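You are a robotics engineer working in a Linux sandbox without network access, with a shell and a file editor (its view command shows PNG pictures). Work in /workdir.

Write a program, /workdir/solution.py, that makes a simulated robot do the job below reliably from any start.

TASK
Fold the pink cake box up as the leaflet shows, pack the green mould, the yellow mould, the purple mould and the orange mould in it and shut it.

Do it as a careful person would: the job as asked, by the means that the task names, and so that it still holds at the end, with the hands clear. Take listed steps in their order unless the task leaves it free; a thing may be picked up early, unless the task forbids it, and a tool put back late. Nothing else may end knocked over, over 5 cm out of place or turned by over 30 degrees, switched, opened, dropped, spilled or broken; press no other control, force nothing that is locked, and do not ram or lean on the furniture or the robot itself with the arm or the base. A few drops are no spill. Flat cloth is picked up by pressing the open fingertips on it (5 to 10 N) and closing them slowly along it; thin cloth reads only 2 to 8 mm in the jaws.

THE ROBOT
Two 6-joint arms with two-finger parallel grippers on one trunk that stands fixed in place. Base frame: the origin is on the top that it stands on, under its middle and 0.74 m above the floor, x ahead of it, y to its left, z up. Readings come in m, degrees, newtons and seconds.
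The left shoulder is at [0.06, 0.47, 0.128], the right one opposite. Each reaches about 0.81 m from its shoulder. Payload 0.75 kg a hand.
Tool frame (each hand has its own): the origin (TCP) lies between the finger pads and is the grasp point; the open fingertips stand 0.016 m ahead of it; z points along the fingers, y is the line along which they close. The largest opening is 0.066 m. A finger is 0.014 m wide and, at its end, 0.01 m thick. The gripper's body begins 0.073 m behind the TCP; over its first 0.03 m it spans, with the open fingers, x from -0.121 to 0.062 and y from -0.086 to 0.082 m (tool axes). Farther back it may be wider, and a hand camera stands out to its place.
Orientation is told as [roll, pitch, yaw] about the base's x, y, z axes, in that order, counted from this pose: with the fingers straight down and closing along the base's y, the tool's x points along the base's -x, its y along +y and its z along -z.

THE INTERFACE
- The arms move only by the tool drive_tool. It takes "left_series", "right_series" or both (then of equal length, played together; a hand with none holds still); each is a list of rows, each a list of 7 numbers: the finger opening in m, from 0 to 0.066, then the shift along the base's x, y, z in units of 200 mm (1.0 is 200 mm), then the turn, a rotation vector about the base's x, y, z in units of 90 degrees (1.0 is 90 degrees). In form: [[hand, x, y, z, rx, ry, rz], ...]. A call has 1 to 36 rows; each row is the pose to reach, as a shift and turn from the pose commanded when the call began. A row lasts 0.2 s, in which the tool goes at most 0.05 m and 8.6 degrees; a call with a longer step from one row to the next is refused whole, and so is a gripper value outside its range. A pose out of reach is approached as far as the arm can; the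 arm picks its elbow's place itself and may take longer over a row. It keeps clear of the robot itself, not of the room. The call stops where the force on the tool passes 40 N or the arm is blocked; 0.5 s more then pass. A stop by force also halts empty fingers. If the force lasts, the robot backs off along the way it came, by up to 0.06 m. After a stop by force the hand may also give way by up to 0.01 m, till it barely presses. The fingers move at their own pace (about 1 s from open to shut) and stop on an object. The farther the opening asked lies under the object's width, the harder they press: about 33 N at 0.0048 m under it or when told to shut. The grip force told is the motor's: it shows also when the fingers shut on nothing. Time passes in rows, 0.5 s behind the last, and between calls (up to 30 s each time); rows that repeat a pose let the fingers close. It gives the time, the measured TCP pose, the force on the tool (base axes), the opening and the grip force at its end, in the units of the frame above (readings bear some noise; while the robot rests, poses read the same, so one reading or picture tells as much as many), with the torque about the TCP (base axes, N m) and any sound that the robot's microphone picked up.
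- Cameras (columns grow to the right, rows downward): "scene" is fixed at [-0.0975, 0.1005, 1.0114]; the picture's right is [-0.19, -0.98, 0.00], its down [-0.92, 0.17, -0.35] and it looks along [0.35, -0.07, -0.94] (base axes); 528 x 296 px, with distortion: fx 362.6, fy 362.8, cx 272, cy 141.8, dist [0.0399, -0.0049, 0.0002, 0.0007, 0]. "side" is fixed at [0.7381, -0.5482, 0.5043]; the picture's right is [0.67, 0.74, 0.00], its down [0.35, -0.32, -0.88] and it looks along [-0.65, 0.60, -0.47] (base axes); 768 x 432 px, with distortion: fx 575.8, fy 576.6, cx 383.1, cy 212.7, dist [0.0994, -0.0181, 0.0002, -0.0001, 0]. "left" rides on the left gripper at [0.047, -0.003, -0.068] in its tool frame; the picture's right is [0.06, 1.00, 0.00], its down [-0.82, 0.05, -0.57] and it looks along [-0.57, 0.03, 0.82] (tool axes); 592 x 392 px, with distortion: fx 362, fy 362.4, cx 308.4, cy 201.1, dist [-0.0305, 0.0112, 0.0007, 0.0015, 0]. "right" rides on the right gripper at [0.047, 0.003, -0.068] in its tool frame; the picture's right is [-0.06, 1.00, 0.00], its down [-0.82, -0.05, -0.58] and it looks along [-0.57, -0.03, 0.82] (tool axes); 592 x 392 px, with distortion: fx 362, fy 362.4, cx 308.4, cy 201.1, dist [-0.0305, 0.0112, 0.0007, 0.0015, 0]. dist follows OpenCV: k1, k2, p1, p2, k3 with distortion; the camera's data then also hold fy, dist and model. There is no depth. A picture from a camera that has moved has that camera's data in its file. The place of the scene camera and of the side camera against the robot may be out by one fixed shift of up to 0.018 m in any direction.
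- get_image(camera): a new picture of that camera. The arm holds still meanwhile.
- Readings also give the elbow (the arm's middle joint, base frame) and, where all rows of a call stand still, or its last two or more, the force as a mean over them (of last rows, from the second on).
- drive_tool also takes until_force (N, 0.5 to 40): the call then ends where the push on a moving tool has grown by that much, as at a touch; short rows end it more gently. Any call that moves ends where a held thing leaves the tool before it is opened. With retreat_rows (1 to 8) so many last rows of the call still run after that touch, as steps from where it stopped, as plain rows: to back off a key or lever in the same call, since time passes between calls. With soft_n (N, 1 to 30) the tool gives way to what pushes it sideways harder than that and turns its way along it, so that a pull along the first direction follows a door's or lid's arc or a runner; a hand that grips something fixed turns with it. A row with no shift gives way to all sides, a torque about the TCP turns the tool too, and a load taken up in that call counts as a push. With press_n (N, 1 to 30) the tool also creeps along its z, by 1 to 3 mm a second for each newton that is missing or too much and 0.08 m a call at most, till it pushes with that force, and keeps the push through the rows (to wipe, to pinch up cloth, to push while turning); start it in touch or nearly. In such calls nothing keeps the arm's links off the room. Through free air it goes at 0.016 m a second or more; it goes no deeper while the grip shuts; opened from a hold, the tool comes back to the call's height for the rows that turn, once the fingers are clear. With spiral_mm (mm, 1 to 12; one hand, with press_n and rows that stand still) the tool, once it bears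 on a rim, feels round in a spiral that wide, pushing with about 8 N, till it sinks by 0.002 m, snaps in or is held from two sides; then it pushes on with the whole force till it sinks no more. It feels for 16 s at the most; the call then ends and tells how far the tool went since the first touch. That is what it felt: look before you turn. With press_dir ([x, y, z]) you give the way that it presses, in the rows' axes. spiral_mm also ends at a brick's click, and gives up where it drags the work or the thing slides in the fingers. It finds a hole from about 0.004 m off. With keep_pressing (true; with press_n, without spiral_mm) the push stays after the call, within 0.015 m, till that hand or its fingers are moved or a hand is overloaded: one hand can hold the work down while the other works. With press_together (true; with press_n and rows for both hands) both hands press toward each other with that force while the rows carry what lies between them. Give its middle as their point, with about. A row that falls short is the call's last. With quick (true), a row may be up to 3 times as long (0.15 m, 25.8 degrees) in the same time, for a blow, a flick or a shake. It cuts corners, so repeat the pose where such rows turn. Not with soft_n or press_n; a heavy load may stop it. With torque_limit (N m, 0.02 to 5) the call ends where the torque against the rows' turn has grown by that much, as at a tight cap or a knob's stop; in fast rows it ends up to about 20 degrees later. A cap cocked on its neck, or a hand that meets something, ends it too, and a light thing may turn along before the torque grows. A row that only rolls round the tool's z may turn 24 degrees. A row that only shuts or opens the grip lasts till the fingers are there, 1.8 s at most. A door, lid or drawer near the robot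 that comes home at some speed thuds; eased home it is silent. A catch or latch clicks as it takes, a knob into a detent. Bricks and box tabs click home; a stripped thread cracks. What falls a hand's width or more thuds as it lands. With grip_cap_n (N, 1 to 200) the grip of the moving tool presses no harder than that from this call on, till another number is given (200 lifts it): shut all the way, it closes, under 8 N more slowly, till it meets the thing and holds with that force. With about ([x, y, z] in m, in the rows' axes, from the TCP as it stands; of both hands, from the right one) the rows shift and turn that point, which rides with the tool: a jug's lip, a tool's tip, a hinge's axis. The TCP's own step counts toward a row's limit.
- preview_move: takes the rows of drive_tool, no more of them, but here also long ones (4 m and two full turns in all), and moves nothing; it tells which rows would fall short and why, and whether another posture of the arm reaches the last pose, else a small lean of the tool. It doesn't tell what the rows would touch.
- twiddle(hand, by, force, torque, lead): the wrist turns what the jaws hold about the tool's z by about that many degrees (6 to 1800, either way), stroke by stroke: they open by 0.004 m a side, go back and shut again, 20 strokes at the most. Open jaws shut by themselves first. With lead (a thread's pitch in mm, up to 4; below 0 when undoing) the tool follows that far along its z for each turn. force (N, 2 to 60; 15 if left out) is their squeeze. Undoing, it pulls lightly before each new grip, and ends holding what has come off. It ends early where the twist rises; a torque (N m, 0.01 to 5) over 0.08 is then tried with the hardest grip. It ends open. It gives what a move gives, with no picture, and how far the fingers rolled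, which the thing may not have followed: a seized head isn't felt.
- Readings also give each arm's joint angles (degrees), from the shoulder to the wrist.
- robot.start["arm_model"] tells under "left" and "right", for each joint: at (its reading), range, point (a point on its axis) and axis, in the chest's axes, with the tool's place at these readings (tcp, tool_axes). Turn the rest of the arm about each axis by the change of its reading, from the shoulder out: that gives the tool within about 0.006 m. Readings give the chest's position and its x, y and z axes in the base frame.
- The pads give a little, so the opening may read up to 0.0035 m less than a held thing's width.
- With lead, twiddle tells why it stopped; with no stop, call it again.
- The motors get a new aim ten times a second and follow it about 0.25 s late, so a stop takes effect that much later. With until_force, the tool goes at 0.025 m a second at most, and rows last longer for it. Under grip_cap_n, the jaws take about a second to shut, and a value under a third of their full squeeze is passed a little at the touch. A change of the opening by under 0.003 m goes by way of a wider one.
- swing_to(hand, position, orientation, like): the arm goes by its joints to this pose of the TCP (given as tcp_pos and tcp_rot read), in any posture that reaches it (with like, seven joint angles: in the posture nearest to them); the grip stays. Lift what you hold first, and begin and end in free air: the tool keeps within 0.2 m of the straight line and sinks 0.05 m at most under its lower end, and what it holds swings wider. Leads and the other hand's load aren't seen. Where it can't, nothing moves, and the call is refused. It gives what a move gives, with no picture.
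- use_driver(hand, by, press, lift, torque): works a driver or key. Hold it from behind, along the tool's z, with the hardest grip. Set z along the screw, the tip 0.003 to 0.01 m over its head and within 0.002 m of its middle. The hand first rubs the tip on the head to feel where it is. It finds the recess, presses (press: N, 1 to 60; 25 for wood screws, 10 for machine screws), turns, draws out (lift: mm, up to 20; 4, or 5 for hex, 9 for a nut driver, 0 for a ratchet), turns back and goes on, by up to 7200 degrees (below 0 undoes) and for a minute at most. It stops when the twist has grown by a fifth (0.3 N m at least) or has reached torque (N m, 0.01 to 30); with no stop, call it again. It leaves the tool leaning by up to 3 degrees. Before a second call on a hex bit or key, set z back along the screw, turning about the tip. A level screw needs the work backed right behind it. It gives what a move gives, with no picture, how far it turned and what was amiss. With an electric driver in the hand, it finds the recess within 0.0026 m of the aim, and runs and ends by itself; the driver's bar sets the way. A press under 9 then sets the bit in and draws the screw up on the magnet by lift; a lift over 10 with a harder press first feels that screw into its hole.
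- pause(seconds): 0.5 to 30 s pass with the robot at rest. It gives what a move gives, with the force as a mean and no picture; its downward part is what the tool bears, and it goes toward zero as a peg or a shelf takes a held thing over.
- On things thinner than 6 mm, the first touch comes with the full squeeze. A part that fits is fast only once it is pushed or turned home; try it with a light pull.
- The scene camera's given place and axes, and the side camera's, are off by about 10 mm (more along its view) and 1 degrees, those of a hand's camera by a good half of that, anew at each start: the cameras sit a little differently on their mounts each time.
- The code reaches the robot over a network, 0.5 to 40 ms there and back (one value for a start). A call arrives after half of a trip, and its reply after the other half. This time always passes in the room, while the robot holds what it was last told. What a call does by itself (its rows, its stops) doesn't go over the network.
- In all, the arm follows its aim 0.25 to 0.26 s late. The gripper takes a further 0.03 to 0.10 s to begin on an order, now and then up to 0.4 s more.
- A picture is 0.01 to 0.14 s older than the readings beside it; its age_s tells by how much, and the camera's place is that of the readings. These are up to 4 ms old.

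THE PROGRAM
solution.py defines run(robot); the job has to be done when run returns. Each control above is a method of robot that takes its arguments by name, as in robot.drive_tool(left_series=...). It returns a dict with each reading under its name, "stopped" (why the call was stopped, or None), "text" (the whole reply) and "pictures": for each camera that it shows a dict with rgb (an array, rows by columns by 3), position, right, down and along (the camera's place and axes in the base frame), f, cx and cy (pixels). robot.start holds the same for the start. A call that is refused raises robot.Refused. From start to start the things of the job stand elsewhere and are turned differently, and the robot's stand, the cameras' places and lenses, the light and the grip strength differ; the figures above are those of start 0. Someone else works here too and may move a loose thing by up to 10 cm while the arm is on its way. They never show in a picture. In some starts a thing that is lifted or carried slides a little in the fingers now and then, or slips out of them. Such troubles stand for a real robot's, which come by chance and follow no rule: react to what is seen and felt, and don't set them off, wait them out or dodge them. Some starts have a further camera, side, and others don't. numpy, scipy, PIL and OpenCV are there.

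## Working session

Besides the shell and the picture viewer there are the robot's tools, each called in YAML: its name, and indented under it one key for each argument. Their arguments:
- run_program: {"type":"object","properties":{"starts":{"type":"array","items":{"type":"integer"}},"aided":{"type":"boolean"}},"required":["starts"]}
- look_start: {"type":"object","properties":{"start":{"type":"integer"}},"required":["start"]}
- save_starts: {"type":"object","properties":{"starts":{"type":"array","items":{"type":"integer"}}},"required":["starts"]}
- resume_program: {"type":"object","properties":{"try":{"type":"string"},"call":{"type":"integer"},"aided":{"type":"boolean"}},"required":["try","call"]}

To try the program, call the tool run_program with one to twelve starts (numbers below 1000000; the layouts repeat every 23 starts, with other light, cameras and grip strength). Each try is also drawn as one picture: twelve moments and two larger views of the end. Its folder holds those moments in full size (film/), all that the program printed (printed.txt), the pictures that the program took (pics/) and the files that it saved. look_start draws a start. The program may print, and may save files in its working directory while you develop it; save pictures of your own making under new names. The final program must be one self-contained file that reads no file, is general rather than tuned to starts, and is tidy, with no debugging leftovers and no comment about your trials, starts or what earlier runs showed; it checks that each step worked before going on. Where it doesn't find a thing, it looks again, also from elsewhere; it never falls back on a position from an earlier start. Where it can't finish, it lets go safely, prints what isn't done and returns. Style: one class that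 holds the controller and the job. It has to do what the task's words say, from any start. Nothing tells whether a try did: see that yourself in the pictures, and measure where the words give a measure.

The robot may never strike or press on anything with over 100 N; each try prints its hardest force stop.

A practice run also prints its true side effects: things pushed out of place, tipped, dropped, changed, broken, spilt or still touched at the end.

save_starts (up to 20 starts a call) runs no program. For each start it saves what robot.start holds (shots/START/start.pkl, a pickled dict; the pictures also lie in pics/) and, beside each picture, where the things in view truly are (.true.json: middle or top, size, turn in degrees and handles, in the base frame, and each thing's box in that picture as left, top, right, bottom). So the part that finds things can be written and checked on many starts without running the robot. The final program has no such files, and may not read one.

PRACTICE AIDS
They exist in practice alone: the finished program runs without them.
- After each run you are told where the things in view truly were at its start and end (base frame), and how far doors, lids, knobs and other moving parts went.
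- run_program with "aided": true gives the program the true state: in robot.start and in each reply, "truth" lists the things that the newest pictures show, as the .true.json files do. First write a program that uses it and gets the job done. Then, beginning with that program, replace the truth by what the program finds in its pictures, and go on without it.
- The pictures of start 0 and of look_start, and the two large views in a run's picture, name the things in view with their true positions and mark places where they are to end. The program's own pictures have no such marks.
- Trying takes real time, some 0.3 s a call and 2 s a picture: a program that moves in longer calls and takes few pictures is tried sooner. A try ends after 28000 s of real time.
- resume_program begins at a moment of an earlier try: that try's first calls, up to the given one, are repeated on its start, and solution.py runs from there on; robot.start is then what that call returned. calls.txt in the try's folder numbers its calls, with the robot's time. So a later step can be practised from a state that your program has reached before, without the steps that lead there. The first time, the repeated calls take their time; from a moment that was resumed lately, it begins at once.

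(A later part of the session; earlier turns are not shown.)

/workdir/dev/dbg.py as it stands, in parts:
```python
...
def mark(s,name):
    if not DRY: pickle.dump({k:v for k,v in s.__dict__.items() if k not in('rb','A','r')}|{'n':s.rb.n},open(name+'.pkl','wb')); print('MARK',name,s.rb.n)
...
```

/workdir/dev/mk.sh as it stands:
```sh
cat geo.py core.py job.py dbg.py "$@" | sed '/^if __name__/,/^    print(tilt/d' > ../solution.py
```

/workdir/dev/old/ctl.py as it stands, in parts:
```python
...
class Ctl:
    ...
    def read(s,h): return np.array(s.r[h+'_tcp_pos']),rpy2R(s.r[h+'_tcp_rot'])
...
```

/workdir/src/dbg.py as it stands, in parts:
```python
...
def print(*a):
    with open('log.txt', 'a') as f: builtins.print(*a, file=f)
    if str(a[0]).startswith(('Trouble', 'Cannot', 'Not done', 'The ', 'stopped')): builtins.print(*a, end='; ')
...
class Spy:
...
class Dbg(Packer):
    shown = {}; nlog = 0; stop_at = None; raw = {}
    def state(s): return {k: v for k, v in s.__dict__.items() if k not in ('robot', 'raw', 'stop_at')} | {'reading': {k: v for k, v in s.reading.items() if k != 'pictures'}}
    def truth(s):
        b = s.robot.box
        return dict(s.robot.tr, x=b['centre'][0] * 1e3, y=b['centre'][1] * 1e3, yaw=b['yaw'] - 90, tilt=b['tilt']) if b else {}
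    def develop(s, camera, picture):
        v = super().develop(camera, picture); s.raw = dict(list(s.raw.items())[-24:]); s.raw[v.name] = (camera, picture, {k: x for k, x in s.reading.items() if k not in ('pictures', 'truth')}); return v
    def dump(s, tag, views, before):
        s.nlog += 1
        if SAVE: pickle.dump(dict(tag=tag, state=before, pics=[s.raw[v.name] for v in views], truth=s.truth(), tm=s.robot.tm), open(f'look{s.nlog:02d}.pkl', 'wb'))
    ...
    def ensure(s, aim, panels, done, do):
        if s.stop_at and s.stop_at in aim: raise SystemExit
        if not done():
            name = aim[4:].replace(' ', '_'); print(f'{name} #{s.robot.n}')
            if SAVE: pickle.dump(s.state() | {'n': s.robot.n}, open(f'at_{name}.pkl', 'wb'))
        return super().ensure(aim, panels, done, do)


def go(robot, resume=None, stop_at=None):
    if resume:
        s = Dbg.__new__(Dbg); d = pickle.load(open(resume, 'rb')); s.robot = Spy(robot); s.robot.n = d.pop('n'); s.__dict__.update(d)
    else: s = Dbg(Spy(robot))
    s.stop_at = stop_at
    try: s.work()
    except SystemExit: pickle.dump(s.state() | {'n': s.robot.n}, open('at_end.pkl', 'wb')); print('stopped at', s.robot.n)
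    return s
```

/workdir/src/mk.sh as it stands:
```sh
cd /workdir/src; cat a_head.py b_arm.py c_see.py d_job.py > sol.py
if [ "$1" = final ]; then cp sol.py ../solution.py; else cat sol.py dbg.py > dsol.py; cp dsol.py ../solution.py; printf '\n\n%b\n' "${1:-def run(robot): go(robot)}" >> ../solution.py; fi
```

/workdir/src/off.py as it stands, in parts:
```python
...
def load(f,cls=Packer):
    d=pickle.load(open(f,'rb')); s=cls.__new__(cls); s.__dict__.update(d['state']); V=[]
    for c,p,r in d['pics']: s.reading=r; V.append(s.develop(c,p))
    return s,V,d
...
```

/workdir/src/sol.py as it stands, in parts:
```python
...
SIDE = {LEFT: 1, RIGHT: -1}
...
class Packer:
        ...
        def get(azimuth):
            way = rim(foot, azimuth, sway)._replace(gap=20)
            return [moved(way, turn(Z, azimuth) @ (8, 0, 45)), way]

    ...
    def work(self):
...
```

run_program:
  starts: [11,9,4,0]
  aided: true

```text
start 11: the program ran to its end; ended at 942 s after 388 calls; force stops 0; side effects: none; picture: runs/063_start11/film.png
truly, at the start (base frame, m): pink cake box middle [0.222, -0.118, 0.002], turned 89.0 degrees; mould middle [0.07, 0.339, 0.02], turned -129.0 degrees; pink cake box inside top [0.218, -0.118, 0.003], turned 89.0 degrees; mould middle [0.017, 0.274, 0.02], turned -122.0 degrees; mould middle [0.135, 0.286, 0.02], turned -115.0 degrees; mould middle [0.083, 0.221, 0.02], turned -108.0 degrees; pink cake box left inner wall middle [0.218, -0.317, 0.002], turned to 0.0 degrees (shut 90.0, open 0.0); pink cake box left front ear middle [0.3, -0.248, 0.002], turned to -0.0 degrees (shut 90.0, open 0.0); pink cake box left wall top middle [0.218, -0.286, 0.002], turned to 0.0 degrees (shut 90.0, open 0.0);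 pink cake box left outer wall middle [0.219, -0.255, 0.002], turned to -0.0 degrees (shut 90.0, open 0.0); small white board middle [0.076, 0.28, 0.005], turned -129.0 degrees; pink cake box right inner wall middle [0.226, 0.08, 0.002], turned to 0.0 degrees (shut 90.0, open 0.0); pink cake box left back ear middle [0.139, -0.245, 0.002], turned to 0.0 degrees (shut 90.0, open 0.0); pink cake box right wall top middle [0.225, 0.05, 0.002], turned to 0.0 degrees (shut 90.0, open 0.0); pink cake box front wall middle [0.304, -0.12, 0.002], turned to -0.0 degrees (shut 90.0, open 0.0); pink cake box right front ear middle [0.305, 0.009, 0.002], turned to -0.0 degrees (shut 90.0, open 0.0)
truly, at the end (base frame, m): pink cake box middle [0.259, 0.026, 0.002], turned 89.0 degrees; mould middle [0.24, -0.037, 0.013], turned -40.0 degrees; mould middle [0.246, 0.007, 0.013], turned -98.0 degrees; mould middle [0.248, 0.049, 0.013], turned -116.0 degrees; mould middle [0.249, 0.095, 0.013], turned -106.0 degrees; pink cake box front wall middle [0.314, 0.025, 0.029], turned to 88.0 degrees (shut 90.0, open 0.0); pink cake box tuck flap middle [0.311, 0.026, 0.028], turned to 88.4 degrees (shut 90.0, open 0.0); pink cake box right wall top middle [0.261, 0.132, 0.058], turned to 84.4 degrees (shut 90.0, open 0.0); pink cake box lid middle [0.259, 0.026, 0.055], turned to 91.1 degrees (shut 90.0, open 0.0); pink cake box right front ear middle [0.292, 0.131, 0.029], turned to 89.5 degrees (shut 90.0, open 0.0); pink cake box right lid wing middle [0.261, 0.124, 0.035], turned to 88.9 degrees (shut 90.0, open 0.0); pink cake box right inner wall middle [0.261, 0.128, 0.031], turned to 94.8 degrees (shut 90.0, open 0.0); pink cake box right outer wall middle [0.261, 0.135,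 0.03], turned to 89.5 degrees (shut 90.0, open 0.0); pink cake box right back ear middle [0.231, 0.132, 0.028], turned to 89.5 degrees (shut 90.0, open 0.0); pink cake box back wall middle [0.206, 0.027, 0.03], turned to 91.4 degrees (shut 90.0, open 0.0); pink cake box left wall top middle [0.258, -0.079, 0.058], turned to 86.7 degrees (shut 90.0, open 0.0)
truly, parts that move: pink cake box left inner wall turns from 90 (shut) to 0 (open) degrees: 0 at the start, 0 to 110.9 on the way, 92.5 at the end; pink cake box left front ear turns from 90 (shut) to 0 (open) degrees: -0 at the start, -27.3 to 157.4 on the way, 89.5 at the end; pink cake box left wall top turns from 90 (shut) to 0 (open) degrees: 0 at the start, 0 to 98.9 on the way, 86.7 at the end; pink cake box left outer wall turns from 90 (shut) to 0 (open) degrees: -0 at the start, -0.1 to 90.7 on the way, 89.5 at the end; pink cake box right inner wall turns from 90 (shut) to 0 (open) degrees: 0 at the start, 0 to 110.5 on the way, 94.8 at the end; pink cake box left back ear turns from 90 (shut) to 0 (open) degrees: 0 at the start, -41.9 to 146.3 on the way, 89.5 at the end; pink cake box right wall top turns from 90 (shut) to 0 (open) degrees: 0 at the start, 0 to 98.5 on the way, 84.4 at the end; pink cake box front wall turns from 90 (shut) to 0 (open) degrees: -0 at the start, -0 to 147.7 on the way, 88 at the end
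Trouble on the way to the lid shut: it found no way there; nothing moved; Cannot go on: it found no way there; nothing moved; The hands could not be parked: it found no way there; nothing moved; Not done: the lid shut;

start 9: the program ran to its end; ended at 590 s after 246 calls; force stops 2, the hardest at 40 N; side effects: none; picture: runs/063_start9/film.png
truly, at the start (base frame, m): pink cake box middle [0.29, 0.056, 0.002], turned 105.0 degrees; mould middle [0.124, 0.333, 0.021], turned -166.0 degrees; pink cake box inside top [0.287, 0.055, 0.003], turned 105.0 degrees; mould middle [0.042, 0.313, 0.021], turned -159.0 degrees; mould middle [0.143, 0.251, 0.021], turned -152.0 degrees; mould middle [0.062, 0.231, 0.021], turned -145.0 degrees; pink cake box right inner wall middle [0.239, 0.248, 0.002], turned to 0.0 degrees (shut 90.0, open 0.0); pink cake box right front ear middle [0.335, 0.201, 0.002], turned to -0.0 degrees (shut 90.0, open 0.0); pink cake box right wall top middle [0.247, 0.218, 0.002], turned to -0.0 degrees (shut 90.0, open 0.0); pink cake box left inner wall middle [0.342, -0.136, 0.002], turned to -0.0 degrees (shut 90.0, open 0.0); pink cake box right outer wall middle [0.255, 0.188, 0.002], turned to -0.0 degrees (shut 90.0, open 0.0); pink cake box left wall top middle [0.334, -0.106, 0.002], turned to -0.0 degrees (shut 90.0, open 0.0); small white board middle [0.093, 0.282, 0.005], turned -166.0 degrees; pink cake box left outer wall middle [0.326, -0.076, 0.002], turned to -0.0 degrees (shut 90.0, open 0.0); pink cake box right back ear middle [0.179, 0.159, 0.002], turned to 0.0 degrees (shut 90.0, open 0.0)
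truly, at the end (base frame, m): pink cake box middle [0.265, 0.003, 0.002], turned 92.0 degrees; mould middle [0.124, 0.332, 0.02], turned -167.0 degrees; pink cake box inside top [0.261, 0.003, 0.003], turned 92.0 degrees; mould middle [0.042, 0.313, 0.02], turned -160.0 degrees; mould middle [0.143, 0.251, 0.02], turned -153.0 degrees; mould middle [0.062, 0.231, 0.02], turned -146.0 degrees; pink cake box right inner wall middle [0.26, 0.16, 0.074], turned to 1.3 degrees (shut 90.0, open 0.0); pink cake box right wall top middle [0.26, 0.153, 0.044], turned to 30.8 degrees (shut 90.0, open 0.0); pink cake box left wall top middle [0.269, -0.138, 0.049], turned to 58.0 degrees (shut 90.0, open 0.0); pink cake box right lid wing middle [0.201, 0.119, 0.111], turned to 0.7 degrees (shut 90.0, open 0.0); pink cake box left lid wing middle [0.207, -0.116, 0.111], turned to 0.1 degrees (shut 90.0, open 0.0); small white board middle [0.093, 0.282, 0.005], turned -167.0 degrees; pink cake box left inner wall middle [0.268, -0.11, 0.059], turned to 55.2 degrees (shut 90.0, open 0.0); pink cake box right outer wall middle [0.261, 0.132, 0.021], turned to 44.4 degrees (shut 90.0, open 0.0); pink cake box left outer wall middle [0.268, -0.122, 0.024], turned to 52.0 degrees (shut 90.0, open 0.0); pink cake box right front ear middle [0.293, 0.11, 0.029], turned to 88.3 degrees (shut 90.0, open 0.0)
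truly, parts that move: pink cake box right inner wall turns from 90 (shut) to 0 (open) degrees: 0 at the start, 0 to 13.4 on the way, 1.3 at the end; pink cake box right front ear turns from 90 (shut) to 0 (open) degrees: -0 at the start, -26.5 to 156.4 on the way, 88.3 at the end; pink cake box right wall top turns from 90 (shut) to 0 (open) degrees: -0 at the start, -0 to 66 on the way, 30.8 at the end; pink cake box left inner wall turns from 90 (shut) to 0 (open) degrees: -0 at the start, -0 to 111.9 on the way, 55.2 at the end; pink cake box right outer wall turns from 90 (shut) to 0 (open) degrees: -0 at the start, -0.1 to 90.5 on the way, 44.4 at the end; pink cake box left wall top turns from 90 (shut) to 0 (open) degrees: -0 at the start, -0 to 99.1 on the way, 58 at the end; pink cake box left outer wall turns from 90 (shut) to 0 (open) degrees: -0 at the start, -0.1 to 90.6 on the way, 52 at the end; pink cake box right back ear turns from 90 (shut) to 0 (open) degrees: 0 at the start, -62.9 to 145.8 on the way, 82.7 at the end
Trouble on the way to the side wall- locked: stopped in row 8 (right hand): the force on the tool passed its limit at 40 N (the readings are from after the stop); the commanded pose is now the measured one; Trouble on the way to the side wall- locked: stopped in row 8 (right hand): the force on the tool passed its limit at 40 N (the readings are from after the stop); the commanded pose is now the measured one; Not done: the side wall- locked, the side wall+ locked, the green mould packed, the yellow mould packed, the purple mould packed, the orange mould packed, the tuck flap folded, the wing+ folded, the wing- folded, the lid shut;

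start 4: the program ran to its end; ended at 580 s after 242 calls; force stops 1, the hardest at 40 N; side effects: none; picture: runs/063_start4/film.png
truly, at the start (base frame, m): pink cake box middle [0.21, -0.105, 0.002], turned 67.0 degrees; mould middle [0.106, 0.249, 0.02], turned -68.0 degrees; pink cake box inside top [0.206, -0.104, 0.003], turned 67.0 degrees; mould middle [0.137, 0.171, 0.02], turned -61.0 degrees; mould middle [0.184, 0.28, 0.02], turned -54.0 degrees; mould middle [0.215, 0.202, 0.02], turned -47.0 degrees; pink cake box left front ear middle [0.234, -0.255, 0.002], turned to -0.0 degrees (shut 90.0, open 0.0); pink cake box left inner wall middle [0.132, -0.288, 0.002], turned to 0.0 degrees (shut 90.0, open 0.0); pink cake box left wall top middle [0.144, -0.26, 0.002], turned to 0.0 degrees (shut 90.0, open 0.0); pink cake box left outer wall middle [0.157, -0.231, 0.002], turned to -0.0 degrees (shut 90.0, open 0.0); pink cake box front wall middle [0.285, -0.137, 0.002], turned to -0.0 degrees (shut 90.0, open 0.0); small white board middle [0.16, 0.226, 0.005], turned -68.0 degrees
truly, at the end (base frame, m): pink cake box middle [0.273, 0.015, 0.002], turned 91.0 degrees; mould middle [0.106, 0.249, 0.02], turned -68.0 degrees; pink cake box inside top [0.269, 0.015, 0.003], turned 91.0 degrees; mould middle [0.137, 0.171, 0.02], turned -61.0 degrees; mould middle [0.184, 0.28, 0.02], turned -54.0 degrees; mould middle [0.215, 0.202, 0.02], turned -47.0 degrees; pink cake box right inner wall middle [0.271, 0.173, 0.074], turned to 1.3 degrees (shut 90.0, open 0.0); pink cake box right wall top middle [0.271, 0.165, 0.044], turned to 29.7 degrees (shut 90.0, open 0.0); pink cake box right lid wing middle [0.208,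 0.132, 0.107], turned to -0.3 degrees (shut 90.0, open 0.0); small white board middle [0.16, 0.226, 0.005], turned -68.0 degrees; pink cake box left wall top middle [0.275, -0.127, 0.049], turned to 45.1 degrees (shut 90.0, open 0.0); pink cake box right outer wall middle [0.271, 0.144, 0.021], turned to 44.4 degrees (shut 90.0, open 0.0); pink cake box left inner wall middle [0.275, -0.102, 0.064], turned to 57.4 degrees (shut 90.0, open 0.0); pink cake box left lid wing middle [0.212, -0.103, 0.107], turned to 0.1 degrees (shut 90.0, open 0.0); pink cake box right front ear middle [0.303, 0.122, 0.029], turned to 86.6 degrees (shut 90.0, open 0.0); pink cake box right back ear middle [0.231, 0.124, 0.034], turned to 80.2 degrees (shut 90.0, open 0.0)
truly, parts that move: pink cake box left front ear turns from 90 (shut) to 0 (open) degrees: -0 at the start, -26.6 to 157 on the way, 88.6 at the end; pink cake box left inner wall turns from 90 (shut) to 0 (open) degrees: 0 at the start, 0 to 123.1 on the way, 57.4 at the end; pink cake box left wall top turns from 90 (shut) to 0 (open) degrees: 0 at the start, 0 to 76.5 on the way, 45.1 at the end; pink cake box left outer wall turns from 90 (shut) to 0 (open) degrees: -0 at the start, -0 to 90.6 on the way, 52 at the end; pink cake box front wall turns from 90 (shut) to 0 (open) degrees: -0 at the start, -0 to 147.4 on the way, 88.1 at the end; pink cake box left back ear turns from 90 (shut) to 0 (open) degrees: 0 at the start, -5.5 to 151.2 on the way, 90 at the end; pink cake box back wall turns from 90 (shut) to 0 (open) degrees: -0 at the start, -0.1 to 144 on the way, 71.5 at the end; pink cake box right front ear turns from 90 (shut) to 0 (open) degrees: -0 at the start, -26.6 to 153.9 on the way, 86.6 at the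 end
Trouble on the way to the side wall- locked: stopped in row 8 (right hand): the force on the tool passed its limit at 40 N (the readings are from after the stop); the commanded pose is now the measured one; Not done: the side wall- locked, the side wall+ locked, the green mould packed, the yellow mould packed, the purple mould packed, the orange mould packed, the tuck flap folded, the wing+ folded, the wing- folded, the lid shut;

start 0: the program ran to its end; ended at 570 s after 243 calls; force stops 2, the hardest at 41 N; side effects: none; picture: runs/063_start0/film.png
truly, at the start (base frame, m): pink cake box middle [0.222, -0.044, 0.002], turned 75.0 degrees; mould middle [0.104, 0.311, 0.02], turned -109.0 degrees; pink cake box inside top [0.218, -0.043, 0.003], turned 75.0 degrees; mould middle [0.077, 0.231, 0.02], turned -102.0 degrees; mould middle [0.184, 0.284, 0.02], turned -95.0 degrees; mould middle [0.157, 0.204, 0.02], turned -88.0 degrees; pink cake box right front ear middle [0.333, 0.059, 0.002], turned to -0.0 degrees (shut 90.0, open 0.0); pink cake box right outer wall middle [0.258, 0.088, 0.002], turned to -0.0 degrees (shut 90.0, open 0.0); pink cake box front wall middle [0.301, -0.065, 0.002], turned to -0.0 degrees (shut 90.0, open 0.0); pink cake box right wall top middle [0.266, 0.118, 0.002], turned to 0.0 degrees (shut 90.0, open 0.0); pink cake box right inner wall middle [0.274, 0.148, 0.002], turned to 0.0 degrees (shut 90.0, open 0.0); pink cake box right back ear middle [0.178, 0.101, 0.002], turned to 0.0 degrees (shut 90.0, open 0.0); pink cake box back wall middle [0.143, -0.023, 0.002], turned to -0.0 degrees (shut 90.0, open 0.0); pink cake box left front ear middle [0.267, -0.189, 0.002], turned to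 -0.0 degrees (shut 90.0, open 0.0); pink cake box right lid wing middle [0.095, 0.111, 0.002], turned to 0.0 degrees (shut 90.0, open 0.0); pink cake box left outer wall middle [0.187, -0.176, 0.002], turned to -0.0 degrees (shut 90.0, open 0.0)
truly, at the end (base frame, m): pink cake box middle [0.263, 0.004, 0.002], turned 93.0 degrees; mould middle [0.104, 0.311, 0.02], turned -109.0 degrees; pink cake box inside top [0.259, 0.004, 0.003], turned 93.0 degrees; mould middle [0.077, 0.231, 0.02], turned -102.0 degrees; mould middle [0.184, 0.284, 0.02], turned -95.0 degrees; mould middle [0.157, 0.204, 0.02], turned -88.0 degrees; pink cake box right inner wall middle [0.256, 0.169, 0.068], turned to 1.2 degrees (shut 90.0, open 0.0); pink cake box right wall top middle [0.256, 0.158, 0.039], turned to 31.0 degrees (shut 90.0, open 0.0); pink cake box left wall top middle [0.27, -0.142, 0.046], turned to 34.6 degrees (shut 90.0, open 0.0); pink cake box right lid wing middle [0.214, 0.12, 0.107], turned to -0.2 degrees (shut 90.0, open 0.0); small white board middle [0.131, 0.258, 0.005], turned -109.0 degrees; pink cake box left lid wing middle [0.224, -0.115, 0.107], turned to 0.1 degrees (shut 90.0, open 0.0); pink cake box left inner wall middle [0.269, -0.118, 0.062], turned to 71.4 degrees (shut 90.0, open 0.0); pink cake box right outer wall middle [0.257, 0.135, 0.019], turned to 37.7 degrees (shut 90.0, open 0.0); pink cake box right front ear middle [0.29, 0.114, 0.029], turned to 83.1 degrees (shut 90.0, open 0.0); pink cake box left outer wall middle [0.269, -0.123, 0.022], turned to 47.1 degrees (shut 90.0, open 0.0)
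truly, parts that move: pink cake box right front ear turns from 90 (shut) to 0 (open) degrees: -0 at the start, -26.9 to 160.3 on the way, 83.1 at the end; pink cake box right outer wall turns from 90 (shut) to 0 (open) degrees: -0 at the start, -0.1 to 90.7 on the way, 37.7 at the end; pink cake box front wall turns from 90 (shut) to 0 (open) degrees: -0 at the start, -0 to 147.5 on the way, 88.1 at the end; pink cake box right wall top turns from 90 (shut) to 0 (open) degrees: 0 at the start, 0 to 66.2 on the way, 31 at the end; pink cake box right inner wall turns from 90 (shut) to 0 (open) degrees: 0 at the start, 0 to 13.8 on the way, 1.2 at the end; pink cake box right back ear turns from 90 (shut) to 0 (open) degrees: 0 at the start, -18.1 to 144.6 on the way, 82.1 at the end; pink cake box back wall turns from 90 (shut) to 0 (open) degrees: -0 at the start, -0.1 to 144.2 on the way, 81.4 at the end; pink cake box left front ear turns from 90 (shut) to 0 (open) degrees: -0 at the start, -26.9 to 154.1 on the way, 86.6 at the end
Trouble on the way to the side wall- locked: stopped in row 9 (right hand): the force on the tool passed its limit at 40 N (the readings are from after the stop); the commanded pose is now the measured one; Trouble on the way to the side wall- locked: stopped in row 2 (right hand): the force on the tool passed its limit at 41 N (the readings are from after the stop); the commanded pose is now the measured one; Not done: the side wall- locked, the side wall+ locked, the green mould packed, the yellow mould packed, the purple mould packed, the orange mould packed, the tuck flap folded, the wing+ folded, the wing- folded, the lid shut;
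```

```bash
cd /workdir/runs; sed -n '/back_ear+/,$p' 063_start11/log.txt | cut -c1-200; for n in 9 4 0; do echo == $n; sed -n '/back_ear+/,$p' 063_start$n/log.txt | cut -c1-200; done
```

```text
back_ear+_folded #122
    tight grab_front right margin 42@1 room 6@1
  look8 0.87 t314 (265 -82 4) err[ 6.7 -1.6 -0.9]
    tight fold_ear left margin 11@0 room 6@1
  look9 0.88 t370 (264 -82 4) err[ 7.1 -2.  -0.7] back=74 be+=84
front_ear+_folded #140
  look10 0.88 t389 (263 -83 5) err[ 7.  -2.1 -0.2] fe+=89
side_flap+_raised #147
  look11 0.88 t410 (265 -83 4) err[ 7.3 -2.5 -0.1] o+=44 top+=30
side_flap-_raised #157
  look12 0.84 t433 (267 6 -1) err[ 7.2 -0.2 -0.6]
  look13 0.86 t452 (269 5 -0) err[ 7.2 -0.5 -0.1] o-=45 top-=31
side_wall-_locked #179
  look14 0.87 t464 (269 5 -0) err[ 7.4 -0.6 -0.2] back=88
    tight roll_side right margin 37@13 room 4@13
    STOP #190 stopped in row 2 (right hand): the held thing left the tool; the comma
  look15 0.81 t504 (270 6 -0) err[ 7.4 -0.9 -0.3] be-=83[90] o-=89 top-=80 i-=100
    NOTE #204 heard: click, click
  look16 0.81 t516 (271 6 -0) err[ 7.5 -1.1 -0.3] be-=83[89] top-=80[88] i-=100[92]
side_wall+_locked #209
  look17 0.79 t536 (269 2 -0) err[ 8.1 -2.1 -0.4] be-=83[89] top-=80[87] i-=100[92]
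    tight roll_side left margin 39@13 room 4@13
    STOP #225 stopped in row 2 (left hand): the held thing left the tool; the comman
  look18 0.74 t575 (269 1 -1) err[ 7.6 -3.  -0.8] be+=84[90] o+=89 top+=80 i+=100 be-=83[89] top-=80[87] i-=100[92]
    NOTE #239 heard: click, click
  look19 0.74 t588 (269 1 -1) err[ 7.6 -3.  -0.8] be+=84[90] i+=100[95] be-=83[89] top-=80[87] i-=100[92]
green_mould_packed #244
  look20 0.77 t593 (270 18 0) err[ 7.5 -2.6 -0.9] be-=83[89] top-=80[87] i-=100[92]
  look21 0.81 t603 (272 19 0) err[ 7.8 -3.6 -0.7] front=83[88] be+=84[89] i+=100[95] be-=83[89] top-=80[87] i-=100[92]
  mould [ 81.2 336.6   7.8] err [11.2 -2.4 -1.7]
  look22 0.80 t639 (279 19 1) err[ 8.  -3.5 -0.5] front=83[88] be+=84[89] i+=100[95] be-=83[89] top-=80[87] i-=100[92]
yellow_mould_packed #271
  mould [ 27.6 271.9   6.8] err [10.6 -2.1 -2.7]
  look23 0.84 t673 (281 18 1) err[ 7.6 -3.7 -0.8] front=83[88] be+=84[89] i+=100[95] be-=83[89] top-=80[87] i-=100[92]
purple_mould_packed #287
  mould [145.  283.5   7.3] err [10.  -2.5 -2.2]
  look24 0.84 t711 (281 18 1) err[ 7.7 -3.6  0. ] front=83[88] be+=84[89] i+=100[95] i-=100[92]
orange_mould_packed #303
  mould [ 91.8 218.9   7.1] err [ 9.8 -2.1 -2.4]
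  look25 0.85 t752 (282 19 1) err[ 7.7 -3.4 -0.4] front=83[88] be+=84[89] i+=100[95] i-=100[92]
tuck_flap_folded #319
  look26 0.82 t764 (272 -30 -0) err[ 7.1 -3.1 -0.2] front=88 be-=83[89] top-=80[87] i-=100[94]
    tight fold_tuck left margin 21@1 room 11@14
  look27 0.85 t797 (272 -31 -0) err[ 7.6 -4.2 -0. ] tuck=69 be-=83[89] top-=80[87] i-=100[93]
wing+_folded #336
    tight fold_wing left margin 16@0 room 10@9
  look28 0.88 t827 (272 -33 0) err[ 8.1 -4.2  0.1] be+=84[90] wing+=88 be-=83[90] top-=80[88] i-=100[93]
wing-_folded #344
    tight grab_side left margin 23@0 room 9@1
  look29 0.87 t847 (270 20 -1) err[ 8.2  0.1 -0.7] tilt1 be+=84[90]
    tight fold_wing right margin 14@0 room 10@9
  look30 0.88 t874 (270 24 -1) err[ 7.5  2.1 -1. ] tilt1 be+=84[90] be-=83[90] wing-=87 top-=80[87]
lid_shut #364
  look31 0.86 t885 (267 23 -1) err[ 8.2 -3.3 -0.8] be+=84[90] i+=100[95] be-=83[90] top-=80[87] i-=100[93]
  look32 0.88 t918 (267 26 -1) err[ 7.8 -0.4 -0.4] back=93 lid=83[91] tuck=90 i+=100[95] wing-=84[89] top-=80[87] i-=100[92]
    tight shut left margin -8@0 room 16@2
    NOTE #381 left hand out of reach, approached as far as the arm can: row 8 (row 8: joint 5 at its end (1 is at the shoulder); short
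Trouble on the way to the lid shut: it found no way there; nothing moved
    !! margin left -8 withdraw
    !! margin left -11 withdraw
    NOTE #384 left hand out of reach, approached as far as the arm can: row 2 (row 2: joint 5 at its end (1 is at the shoulder); short
Cannot go on: it found no way there; nothing moved
    !! margin left -11 withdraw
    !! margin left -14 withdraw
    NOTE #387 left hand out of reach, approached as far as the arm can: row 2 (row 2: joint 5 at its end (1 is at the shoulder); short
The hands could not be parked: it found no way there; nothing moved
Not done: the lid shut
== 9
back_ear+_folded #122
    tight grab_front right margin 42@1 room 6@1
  look8 0.93 t315 (266 -92 1) err[3.  0.5 0.1]
    tight fold_ear left margin 12@0 room 7@1
  look9 0.90 t371 (266 -95 1) err[ 2.8 -0.4 -0.2] back=75 be+=84
front_ear+_folded #141
  look10 0.91 t390 (265 -96 1) err[ 2.4 -0.1 -0.1] fe+=88
side_flap+_raised #148
  look11 0.92 t410 (268 -92 1) err[ 2.3 -0.3 -0.2] o+=44 top+=31 i+=4[2]
side_flap-_raised #158
  look12 0.88 t434 (268 4 1) err[ 1.8  1.9 -0.1]
  look13 0.82 t453 (269 4 1) err[ 2.6  1.2 -0.3] o-=45 top-=31
side_wall-_locked #180
  look14 0.80 t465 (269 4 1) err[ 2.7  0.7 -0.3] back=88
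    tight roll_side right margin 37@13 room 4@13
  look15 0.80 t502 (270 3 1) err[ 2.   0.8 -0.4] o-=53 top-=67[56] i-=45[62]
    tight roll_side right margin 37@13 room 4@13
    STOP #204 stopped in row 8 (right hand): the force on the tool passed its limit 
Trouble on the way to the side wall- locked: stopped in row 8 (right hand): the force on the tool passed its limit at 40 N (the readings are from after the stop); the commanded pose is now the measure
  look16 0.88 t534 (270 4 1) err[ 2.4  0.6 -0.4] top-=65[58] i-=46[55]
  look17 0.80 t547 (267 3 1) err[1.9 0.1 0.2]
    tight roll_side right margin 37@13 room 4@13
    STOP #227 stopped in row 8 (right hand): the force on the tool passed its limit 
Trouble on the way to the side wall- locked: stopped in row 8 (right hand): the force on the tool passed its limit at 40 N (the readings are from after the stop); the commanded pose is now the measure
  look18 0.89 t579 (267 4 1) err[ 2.4  0.9 -0.7] top-=67[58] i-=44[55]
Not done: the side wall- locked, the side wall+ locked, the green mould packed, the yellow mould packed, the purple mould packed, the orange mould packed, the tuck flap folded, the wing+ folded, the w
== 4
back_ear+_folded #122
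    tight grab_front right margin 39@1 room 6@1
  look10 0.69 t318 (262 -84 6) err[-6.  -3.4 -0.2] back=92[76] lid=0[32] tuck=16[-22]
    tight fold_ear left margin 14@0 room 4@13
  look11 0.67 t360 (261 -84 6) err[-5.6 -3.2 -0.2] back=87[72] lid=0[31] tuck=18[-22] be+=85[80] be-=81[85]
front_ear+_folded #140
  look12 0.69 t365 (269 -85 0) err[-6.  -2.4 -1. ] back=87[72] lid=0[31] tuck=19[-22]
  look13 0.71 t384 (269 -88 -0) err[-5.  -3.  -0.2] back=86[72] lid=0[31] tuck=21[-22] fe+=88 be+=79 be-=79[85]
side_flap+_raised #151
  look14 0.67 t405 (271 -86 -1) err[-4.7 -4.  -0.5] back=87[74] lid=0[31] tuck=22[-22] o+=44 top+=37[30] be-=79[85]
side_flap-_raised #161
  look15 0.74 t428 (265 4 -0) err[-4.6 -1.4 -1. ] back=87[74] lid=0[31] top+=37[30] be-=83
  look16 0.73 t447 (268 3 0) err[-4.5 -2.4 -0.6] back=88[75] lid=0[31] top+=37[30] o-=44 top-=31
side_wall-_locked #183
    tight roll_side right margin 37@13 room 3@13
  look17 0.73 t485 (270 3 1) err[-4.  -0.4 -0.4] back=91[80] lid=0[27] top+=37[30] o-=51 top-=58[35] i-=43[71]
    tight roll_side right margin 37@13 room 3@13
    STOP #201 stopped in row 8 (right hand): the force on the tool passed its limit 
Trouble on the way to the side wall- locked: stopped in row 8 (right hand): the force on the tool passed its limit at 40 N (the readings are from after the stop); the commanded pose is now the measure
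  look18 0.72 t518 (271 13 -0) err[-4.2 -2.7 -1. ] back=86[68] lid=0[35] tuck=22[-20] top+=36[30] top-=50[45] i-=51[57]
  look19 0.70 t531 (269 14 0) err[-4.4 -2.2 -0.8] back=85[69] lid=0[35] top+=36[30] o-=47
    tight roll_side right margin 36@13 room 4@13
  look20 0.71 t567 (269 14 0) err[-3.8 -0.8 -0.8] back=82[72] lid=0[28] top+=36[30] be-=83[137] o-=51[66]
Not done: the side wall- locked, the side wall+ locked, the green mould packed, the yellow mould packed, the purple mould packed, the orange mould packed, the tuck flap folded, the wing+ folded, the w
== 0
back_ear+_folded #122
    tight grab_front right margin 43@1 room 4@0
  look8 0.70 t323 (265 -90 1) err[ 0.9 -0.3  0.7] back=95[75] lid=0[34] tuck=9[-21] be+=-7
    tight fold_ear left margin 20@0 room 0@15
  look9 0.73 t353 (270 -94 0) err[1.3 0.7 0.1] back=89[72] lid=0[29] tuck=6[-21] be+=82
front_ear+_folded #141
  look10 0.70 t372 (267 -94 1) err[ 1.3  0.6 -0.2] back=90[72] lid=0[29] fe+=92 be-=73[78]
side_flap+_raised #148
  look11 0.67 t393 (269 -90 0) err[0.8 0.5 0. ] back=91[73] lid=0[29] o+=44 top+=35[31] be-=72[78]
side_flap-_raised #158
  look12 0.72 t419 (267 3 0) err[1.3 1.  0.2] back=91[74] lid=0[29]
  look13 0.72 t438 (270 3 1) err[ 0.8 -0.1  0.6] back=93[75] lid=0[29] o-=45 top-=31
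side_wall-_locked #180
    tight roll_side right margin 37@13 room 3@13
  look14 0.72 t475 (270 3 0) err[0.7 1.7 0.4] back=96[80] lid=0[28] o-=52 top-=59[34] i-=44[72]
    tight roll_side right margin 36@13 room 2@6
    STOP #198 stopped in row 9 (right hand): the force on the tool passed its limit 
Trouble on the way to the side wall- locked: stopped in row 9 (right hand): the force on the tool passed its limit at 40 N (the readings are from after the stop); the commanded pose is now the measure
  look15 0.74 t506 (269 3 1) err[0.9 1.4 0.7] back=96[80] lid=0[29] tuck=6[-22] top-=47[35] i-=58[71]
    tight grab_front left margin 27@1 room 3@1
  look16 0.74 t518 (269 3 1) err[1.6 1.  0.7] back=96[80] lid=0[29] tuck=6[-22]
    tight roll_side right margin 35@13 room 2@6
    STOP #224 stopped in row 2 (right hand): the force on the tool passed its limit 
Trouble on the way to the side wall- locked: stopped in row 2 (right hand): the force on the tool passed its limit at 41 N (the readings are from after the stop); the commanded pose is now the measure
  look17 0.74 t560 (264 6 3) err[ 0.6  2.4 -0.1] back=97[81] lid=0[29] tuck=7[-22] fe+=86[83] o+=37 top-=17[35] i-=87[71]
Not done: the side wall- locked, the side wall+ locked, the green mould packed, the yellow mould packed, the purple mould packed, the orange mould packed, the tuck flap folded, the wing+ folded, the w
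```

View /workdir/runs/063_start11/film.png

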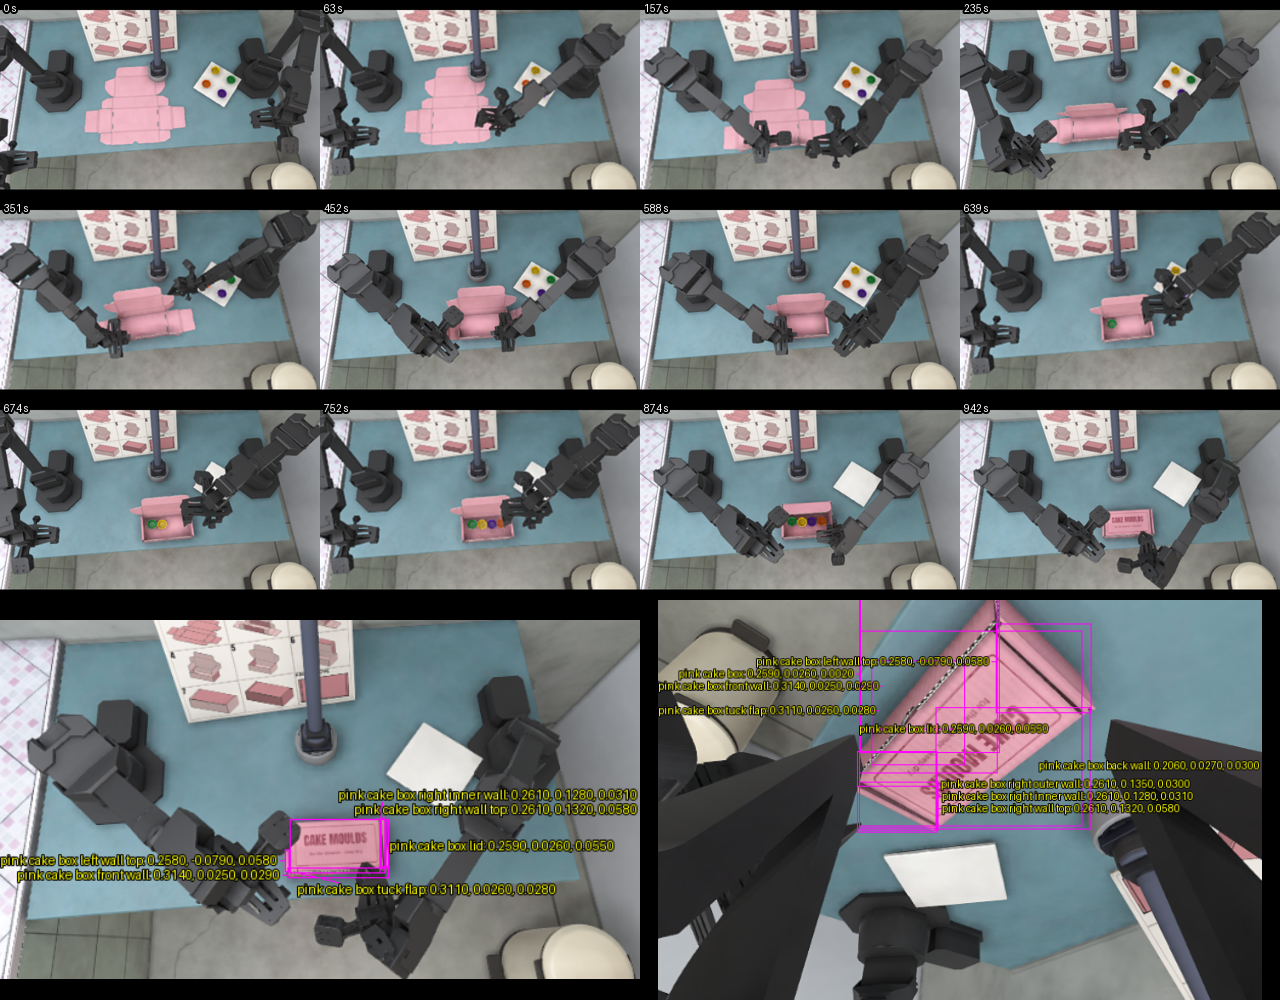

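```bash
cd /workdir/runs; for n in 4 0; do echo == $n; sed -n '1,/back_ear+/p' 063_start$n/log.txt | cut -c1-200; done; sed -n '105,135p' 063_start0/calls.txt | cut -c1-100; ls 063_start0/pics | tr '\n' ' '
```

```text
== 4
blank_found #0
  cal True support [98, 94, 96, 90, 92, 76, 96, 89, 85, 86, 88, 83, 99, 97, 95, 97, 96, 94, 88] own [0.05, 0.07, 0.09, 0.3, 0.26, 0.47]
   left [-0.4 -0.1 -0.2  3.8 -0.4  2. ] [ 0.2  0.2 -0.  -3.3 -0.3  6.5] [-0.1 -0.3  0.  -0.2  1.8 -0.6]
   right [-0.8  0.2  0.3  1.2  1.8 -1.6] [ -0.1   0.1  -0.2   5.   -3.6 -11.8] [-0.3 -0.5 -0.   0.  -1.4  1.7]
  cal t70 (206 -108 -24) err[-4.2 -2.8 -0.7]
front_wall_folded #44
  look2 0.87 t103 (281 -128 -4) err[-5.  -3.8 -1. ]
  look3 0.82 t156 (278 -129 -3) err[-5.1 -3.6 -0.2] front=87 fe+=-13 fe-=-13
back_wall_folded #71
    tight fold_back right margin 40@1 room 1@0
    tight fingertip left margin 26@0 room 11@0
  look4 0.73 t233 (253 -129 -2) err[-6.5 -2.9 -0.4] back=99[80] lid=0[36] tuck=17[-22] be+=-10 be-=-9[-6]
back_ear-_folded #100
    tight grab_front left margin 30@1 room 3@1
  look5 0.65 t249 (265 -71 5) err[-6.4  9.9 -1.1] back=98[79] lid=0[34] tuck=12[-22] fe+=-13[-7] be+=-11[-6] fe-=-8
    tight fold_ear right margin 28@1 room 0@16
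  look6 0.60 t278 (265 -70 5) err[-6.2  8.5 -0.8] back=92[76] lid=0[32] tuck=13[-22] fe+=-13[-7] be+=-11[-6] fe-=-7[-12] be-=85
  look7 0.60 t278 (265 -70 5) err[-6.2  8.7 -0.7] back=92[76] lid=0[32] tuck=13[-22] fe+=-13[-7] be+=-11[-6] fe-=-7[-12]
  look8 0.67 t278 (266 -79 5) err[-5.4 -0.1 -0.7] back=92[76] lid=0[32] tuck=13[-22] fe+=-13[-7] be+=-11[-6]
front_ear-_folded #115
  look9 0.68 t298 (265 -79 5) err[-5.2 -1.  -0.1] back=92[76] lid=0[32] tuck=14[-22] fe+=-13[-6] fe-=88
back_ear+_folded #122
== 0
blank_found #0
  cal True support [88, 98, 88, 92, 91, 90, 96, 88, 86, 96, 83, 85, 88, 90, 99, 79, 79, 90, 82] own [0.03, 0.05, 0.07, 0.15, 0.26, 0.28]
   left [-0.4  0.3 -0.1  0.7  0.4  1.2] [ 0.6 -0.1 -0.2  0.5  5.1  0.1] [-0.  -0.5  0.   0.2 -0.   0.5]
   right [ 0.2  0.3  0.2  0.6 -1.7 -1.4] [-0.4  0.7  0.3  2.7  0.  -1.4] [-0.2 -0.3  0.  -0.5 -0.2  2.6]
  cal t73 (224 -43 -15) err[1.8 0.5 0.3]
front_wall_folded #44
  look2 0.92 t106 (287 -117 -4) err[1.  2.  0.4]
  look3 0.92 t158 (285 -118 -3) err[0.8 1.1 0.6] front=88 fe+=-13 fe-=-13
back_wall_folded #71
    tight fold_back right margin 37@16 room 1@0
    tight fingertip left margin 29@0 room 11@0
  look4 0.74 t240 (259 -117 -3) err[ 1.5  0.3 -0. ] back=99[81] lid=0[34] tuck=16[-21] be+=-12 be-=-9[-6]
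back_ear-_folded #100
    tight grab_front left margin 30@1 room 1@1
  look5 0.67 t254 (269 -84 5) err[2.3 1.9 0.3] back=97[79] lid=0[34] tuck=16[-21]
    tight fold_ear right margin 28@1 room 0@15
  look6 0.71 t283 (269 -83 5) err[2.  0.1 0.3] back=93[74] lid=0[34] tuck=13[-21] be-=76[78]
front_ear-_folded #115
  look7 0.71 t301 (268 -81 5) err[2.  0.6 0.1] back=94[74] lid=0[34] tuck=11[-21] fe-=88
back_ear+_folded #122
105 252.9 s drive_tool
106 254.4 s drive_tool
107 254.4 s get_image
108 254.5 s get_image
109 265.2 s drive_tool
110 272.0 s drive_tool
111 275.5 s pause
112 278.8 s drive_tool
113 283.3 s drive_tool
114 283.3 s get_image
115 283.4 s get_image
116 287.6 s drive_tool
117 291.9 s drive_tool
118 295.4 s pause
119 297.4 s drive_tool
120 300.7 s drive_tool
121 300.7 s get_image
122 300.8 s get_image
123 302.9 s drive_tool
124 304.6 s drive_tool
125 305.6 s drive_tool
126 308.9 s drive_tool
127 313.2 s drive_tool
128 314.3 s drive_tool
129 316.1 s drive_tool
130 317.2 s drive_tool
131 319.3 s drive_tool
132 323.1 s drive_tool
133 323.1 s get_image
134 323.1 s get_image
135 334.4 s drive_tool
000_left.json 000_left.png 000_right.json 000_right.png 000_scene.json 000_scene.png 000_side.json 000_side.png 006_scene.json 006_scene.png 008_right.json 008_right.png 011_right.json 011_right.png 013_right.json 013_right.png 016_right.json 016_right.png 018_right.json 018_right.png 020_right.json 020_right.png 023_right.json 023_right.png 025_right.json 025_right.png 028_right.json 028_right.png 032_left.json 032_left.png 034_left.json 034_left.png 036_left.json 036_left.png 039_left.json 039_left.png 041_left.json 041_left.png 044_left.json 044_left.png 046_left.json 046_left.png 049_left.json 049_left.png 051_left.json 051_left.png 054_scene.json 054_scene.png 062_left.json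 062_left.png 064_right.json 064_right.png 065_scene.json 065_scene.png 085_left.json 085_left.png 087_right.json 087_right.png 088_scene.json 088_scene.png 120_left.json 120_left.png 122_right.json 122_right.png 123_scene.json 123_scene.png 131_right.json 131_right.png 132_scene.json 132_scene.png 139_right.json 139_right.png 140_scene.json 140_scene.png 147_right.json 147_right.png 148_scene.json 148_scene.png 160_left.json 160_left.png 161_scene.json 161_scene.png 168_left.json 168_left.png 169_scene.json 169_scene.png 176_left.json 176_left.png 177_scene.json 177_scene.png 187_left.json 187_left.png 188_scene.json 188_scene.png 200_right.json 200_right.png 201_scene.json 201_scene.png 210_right.json 210_right.png 211_scene.json 211_scene.png 226_right.json 226_right.png 227_scene.json 227_scene.png 241_left.json 241_left.png 243_right.json 243_right.png 244_scene.json 244_scene.png 250_right.json 250_right.png 251_scene.json 251_scene.png 268_left.json 268_left.png 270_right.json 270_right.png 271_scene.json 271_scene.png 
```

```bash
cd /workdir/src; export OMP_NUM_THREADS=1; python3 - <<'E'
def sub(f,a,b,n=1):
    s=open(f).read(); assert s.count(a)>=1,(f,a); open(f,'w').write(s.replace(a,b) if n==0 else s.replace(a,b,n))
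s=open('dbg.py').read(); a=s.index('def go(robot')
s=s[:a]+'''def go(robot, stop_at=None, steps=99):
    if robot.start['time'] > 0:
        import glob
        for f in sorted(glob.glob('/workdir/runs/*/at_*.pkl'), reverse=True):
            d = pickle.load(open(f, 'rb')); r = d['reading']
            if abs(d.get('t', -9) - robot.start['time']) < .3 and all(np.allclose(r[h + '_joint angles'], robot.start[h + '_joint angles'], atol=.35) for h in SIDE): break
        else: raise Exception('no mark')
        print('  resumed', f)
        s = Dbg.__new__(Dbg); s.robot = Spy(robot); s.robot.n = d.pop('n'); s.__dict__.update(d); s.reading = robot.start if 'left_tcp_pos' in robot.start else r
    else: s = Dbg(Spy(robot))
    s.stop_at = stop_at; s.left = steps
    try: s.work()
    except SystemExit: s.mark('end'); print('stopped at', s.robot.n)
    return s
'''
open('dbg.py','w').write(s)
sub('dbg.py',"            if SAVE: pickle.dump(s.state() | {'n': s.robot.n}, open(f'at_{name}.pkl', 'wb'))\n","            if SAVE: s.mark(name)\n            s.left -= 1\n            if s.left < 0: raise SystemExit\n")
sub('dbg.py',"    def truth(s):","    def mark(s, name): pickle.dump(s.state() | {'n': s.robot.n, 't': s.robot.t}, open(f'at_{name}.pkl', 'wb'))\n    def truth(s):")
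sub('dbg.py',"shown = {}; nlog = 0;","shown = {}; left = 99; nlog = 0;")
import glob,pickle,re
for f in glob.glob('../runs/063_*/at_*.pkl'):
    d=pickle.load(open(f,'rb')); L=open(f.rsplit('/',1)[0]+'/calls.txt').read().splitlines()
    t={int(l.split()[0]):float(l.split()[1]) for l in L if l[0].isdigit()}; d['t']=t.get(d['n'],0); pickle.dump(d,open(f,'wb'))
    if 'start0' in f: print(f,d['n'],d['t'],d['reading']['time'])
E
for n in $(seq 0 22); do [ -f ../shots/$n/pics/*side.png ] && echo -n "$n "; done; sh mk.sh "def run(robot): globals().update(VERBOSE=True, SIDECAM=True); go(robot, steps=1)"
```

```text
../runs/063_start0/at_blank_found.pkl 0 0 0.0
../runs/063_start0/at_back_ear-_folded.pkl 100 239.8 239.7
../runs/063_start0/at_side_wall-_locked.pkl 180 438.5 438.4
../runs/063_start0/at_front_ear+_folded.pkl 141 353.2 353.1
../runs/063_start0/at_front_ear-_folded.pkl 115 283.4 283.3
../runs/063_start0/at_side_flap-_raised.pkl 158 393.1 393.1
../runs/063_start0/at_side_flap+_raised.pkl 148 372.4 372.3
../runs/063_start0/at_back_wall_folded.pkl 71 158.6 158.5
../runs/063_start0/at_back_ear+_folded.pkl 122 300.8 300.7
../runs/063_start0/at_front_wall_folded.pkl 44 72.9 72.9
0 1 2 3 4 5 6 7 8 9 10 11 12 13 14 15 16 17 18 19 20 21 22 
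```

resume_program:
  try: "063_start0"
  call: 71
  aided: true

```text
start 0: the program ran to its end; ended at 235 s after 29 calls; force stops 0; side effects: none; picture: runs/064_start0/film.png
truly, at the start (base frame, m): pink cake box middle [0.222, -0.044, 0.002], turned 75.0 degrees; mould middle [0.104, 0.311, 0.02], turned -109.0 degrees; pink cake box inside top [0.218, -0.043, 0.003], turned 75.0 degrees; mould middle [0.077, 0.231, 0.02], turned -102.0 degrees; mould middle [0.184, 0.284, 0.02], turned -95.0 degrees; mould middle [0.157, 0.204, 0.02], turned -88.0 degrees; pink cake box right front ear middle [0.333, 0.059, 0.002], turned to -0.0 degrees (shut 90.0, open 0.0); pink cake box right outer wall middle [0.258, 0.088, 0.002], turned to -0.0 degrees (shut 90.0, open 0.0); pink cake box front wall middle [0.301, -0.065, 0.002], turned to -0.0 degrees (shut 90.0, open 0.0); pink cake box right wall top middle [0.266, 0.118, 0.002], turned to 0.0 degrees (shut 90.0, open 0.0); pink cake box right inner wall middle [0.274, 0.148, 0.002], turned to 0.0 degrees (shut 90.0, open 0.0); pink cake box right back ear middle [0.178, 0.101, 0.002], turned to 0.0 degrees (shut 90.0, open 0.0); pink cake box back wall middle [0.143, -0.023, 0.002], turned to -0.0 degrees (shut 90.0, open 0.0); pink cake box left front ear middle [0.267, -0.189, 0.002], turned to -0.0 degrees (shut 90.0, open 0.0); pink cake box right lid wing middle [0.095, 0.111, 0.002], turned to 0.0 degrees (shut 90.0, open 0.0); pink cake box left outer wall middle [0.187, -0.176, 0.002], turned to -0.0 degrees (shut 90.0, open 0.0)
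truly, at the end (base frame, m): pink cake box middle [0.275, -0.115, 0.002], turned 88.0 degrees; mould middle [0.104, 0.311, 0.02], turned -109.0 degrees; pink cake box inside top [0.271, -0.114, 0.003], turned 88.0 degrees; mould middle [0.077, 0.231, 0.02], turned -102.0 degrees; mould middle [0.184, 0.284, 0.02], turned -95.0 degrees; mould middle [0.157, 0.204, 0.02], turned -88.0 degrees; pink cake box tuck flap middle [0.23, -0.113, 0.175], turned to -22.8 degrees (shut 90.0, open 0.0); pink cake box right lid wing middle [0.218, 0.005, 0.102], turned to 0.4 degrees (shut 90.0, open 0.0); pink cake box left lid wing middle [0.21, -0.23, 0.102], turned to 0.6 degrees (shut 90.0, open 0.0); pink cake box right front ear middle [0.34, 0.011, 0.028], turned to -12.1 degrees (shut 90.0, open 0.0); pink cake box left front ear middle [0.331, -0.245, 0.028], turned to -12.0 degrees (shut 90.0, open 0.0); pink cake box lid middle [0.214, -0.112, 0.101], turned to 46.3 degrees (shut 90.0, open 0.0); pink cake box front wall middle [0.331, -0.117, 0.029], turned to 85.9 degrees (shut 90.0, open 0.0); pink cake box right outer wall middle [0.28, 0.022, 0.003], turned to 2.9 degrees (shut 90.0, open 0.0); pink cake box right wall top middle [0.281, 0.053, 0.005], turned to 1.0 degrees (shut 90.0, open 0.0); pink cake box right inner wall middle [0.282, 0.084, 0.007], turned to 1.1 degrees (shut 90.0, open 0.0)
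truly, parts that move: pink cake box right front ear turns from 90 (shut) to 0 (open) degrees: -0 at the start, -26.6 to -0 on the way, -12.1 at the end; pink cake box right outer wall turns from 90 (shut) to 0 (open) degrees: -0 at the start, -0.1 to 5.2 on the way, 2.9 at the end; pink cake box front wall turns from 90 (shut) to 0 (open) degrees: -0 at the start, -0 to 147.5 on the way, 85.9 at the end; pink cake box right wall top turns from 90 (shut) to 0 (open) degrees: 0 at the start, 0 to 2 on the way, 1 at the end; pink cake box right inner wall turns from 90 (shut) to 0 (open) degrees: 0 at the start, 0 to 1.7 on the way, 1.1 at the end; pink cake box right back ear turns from 90 (shut) to 0 (open) degrees: 0 at the start, 0 to 4.3 on the way, 3.1 at the end; pink cake box back wall turns from 90 (shut) to 0 (open) degrees: -0 at the start, -0.1 to 109.5 on the way, 63.6 at the end; pink cake box left front ear turns from 90 (shut) to 0 (open) degrees: -0 at the start, -26.6 to -0 on the way, -12 at the end
stopped at 100;
```

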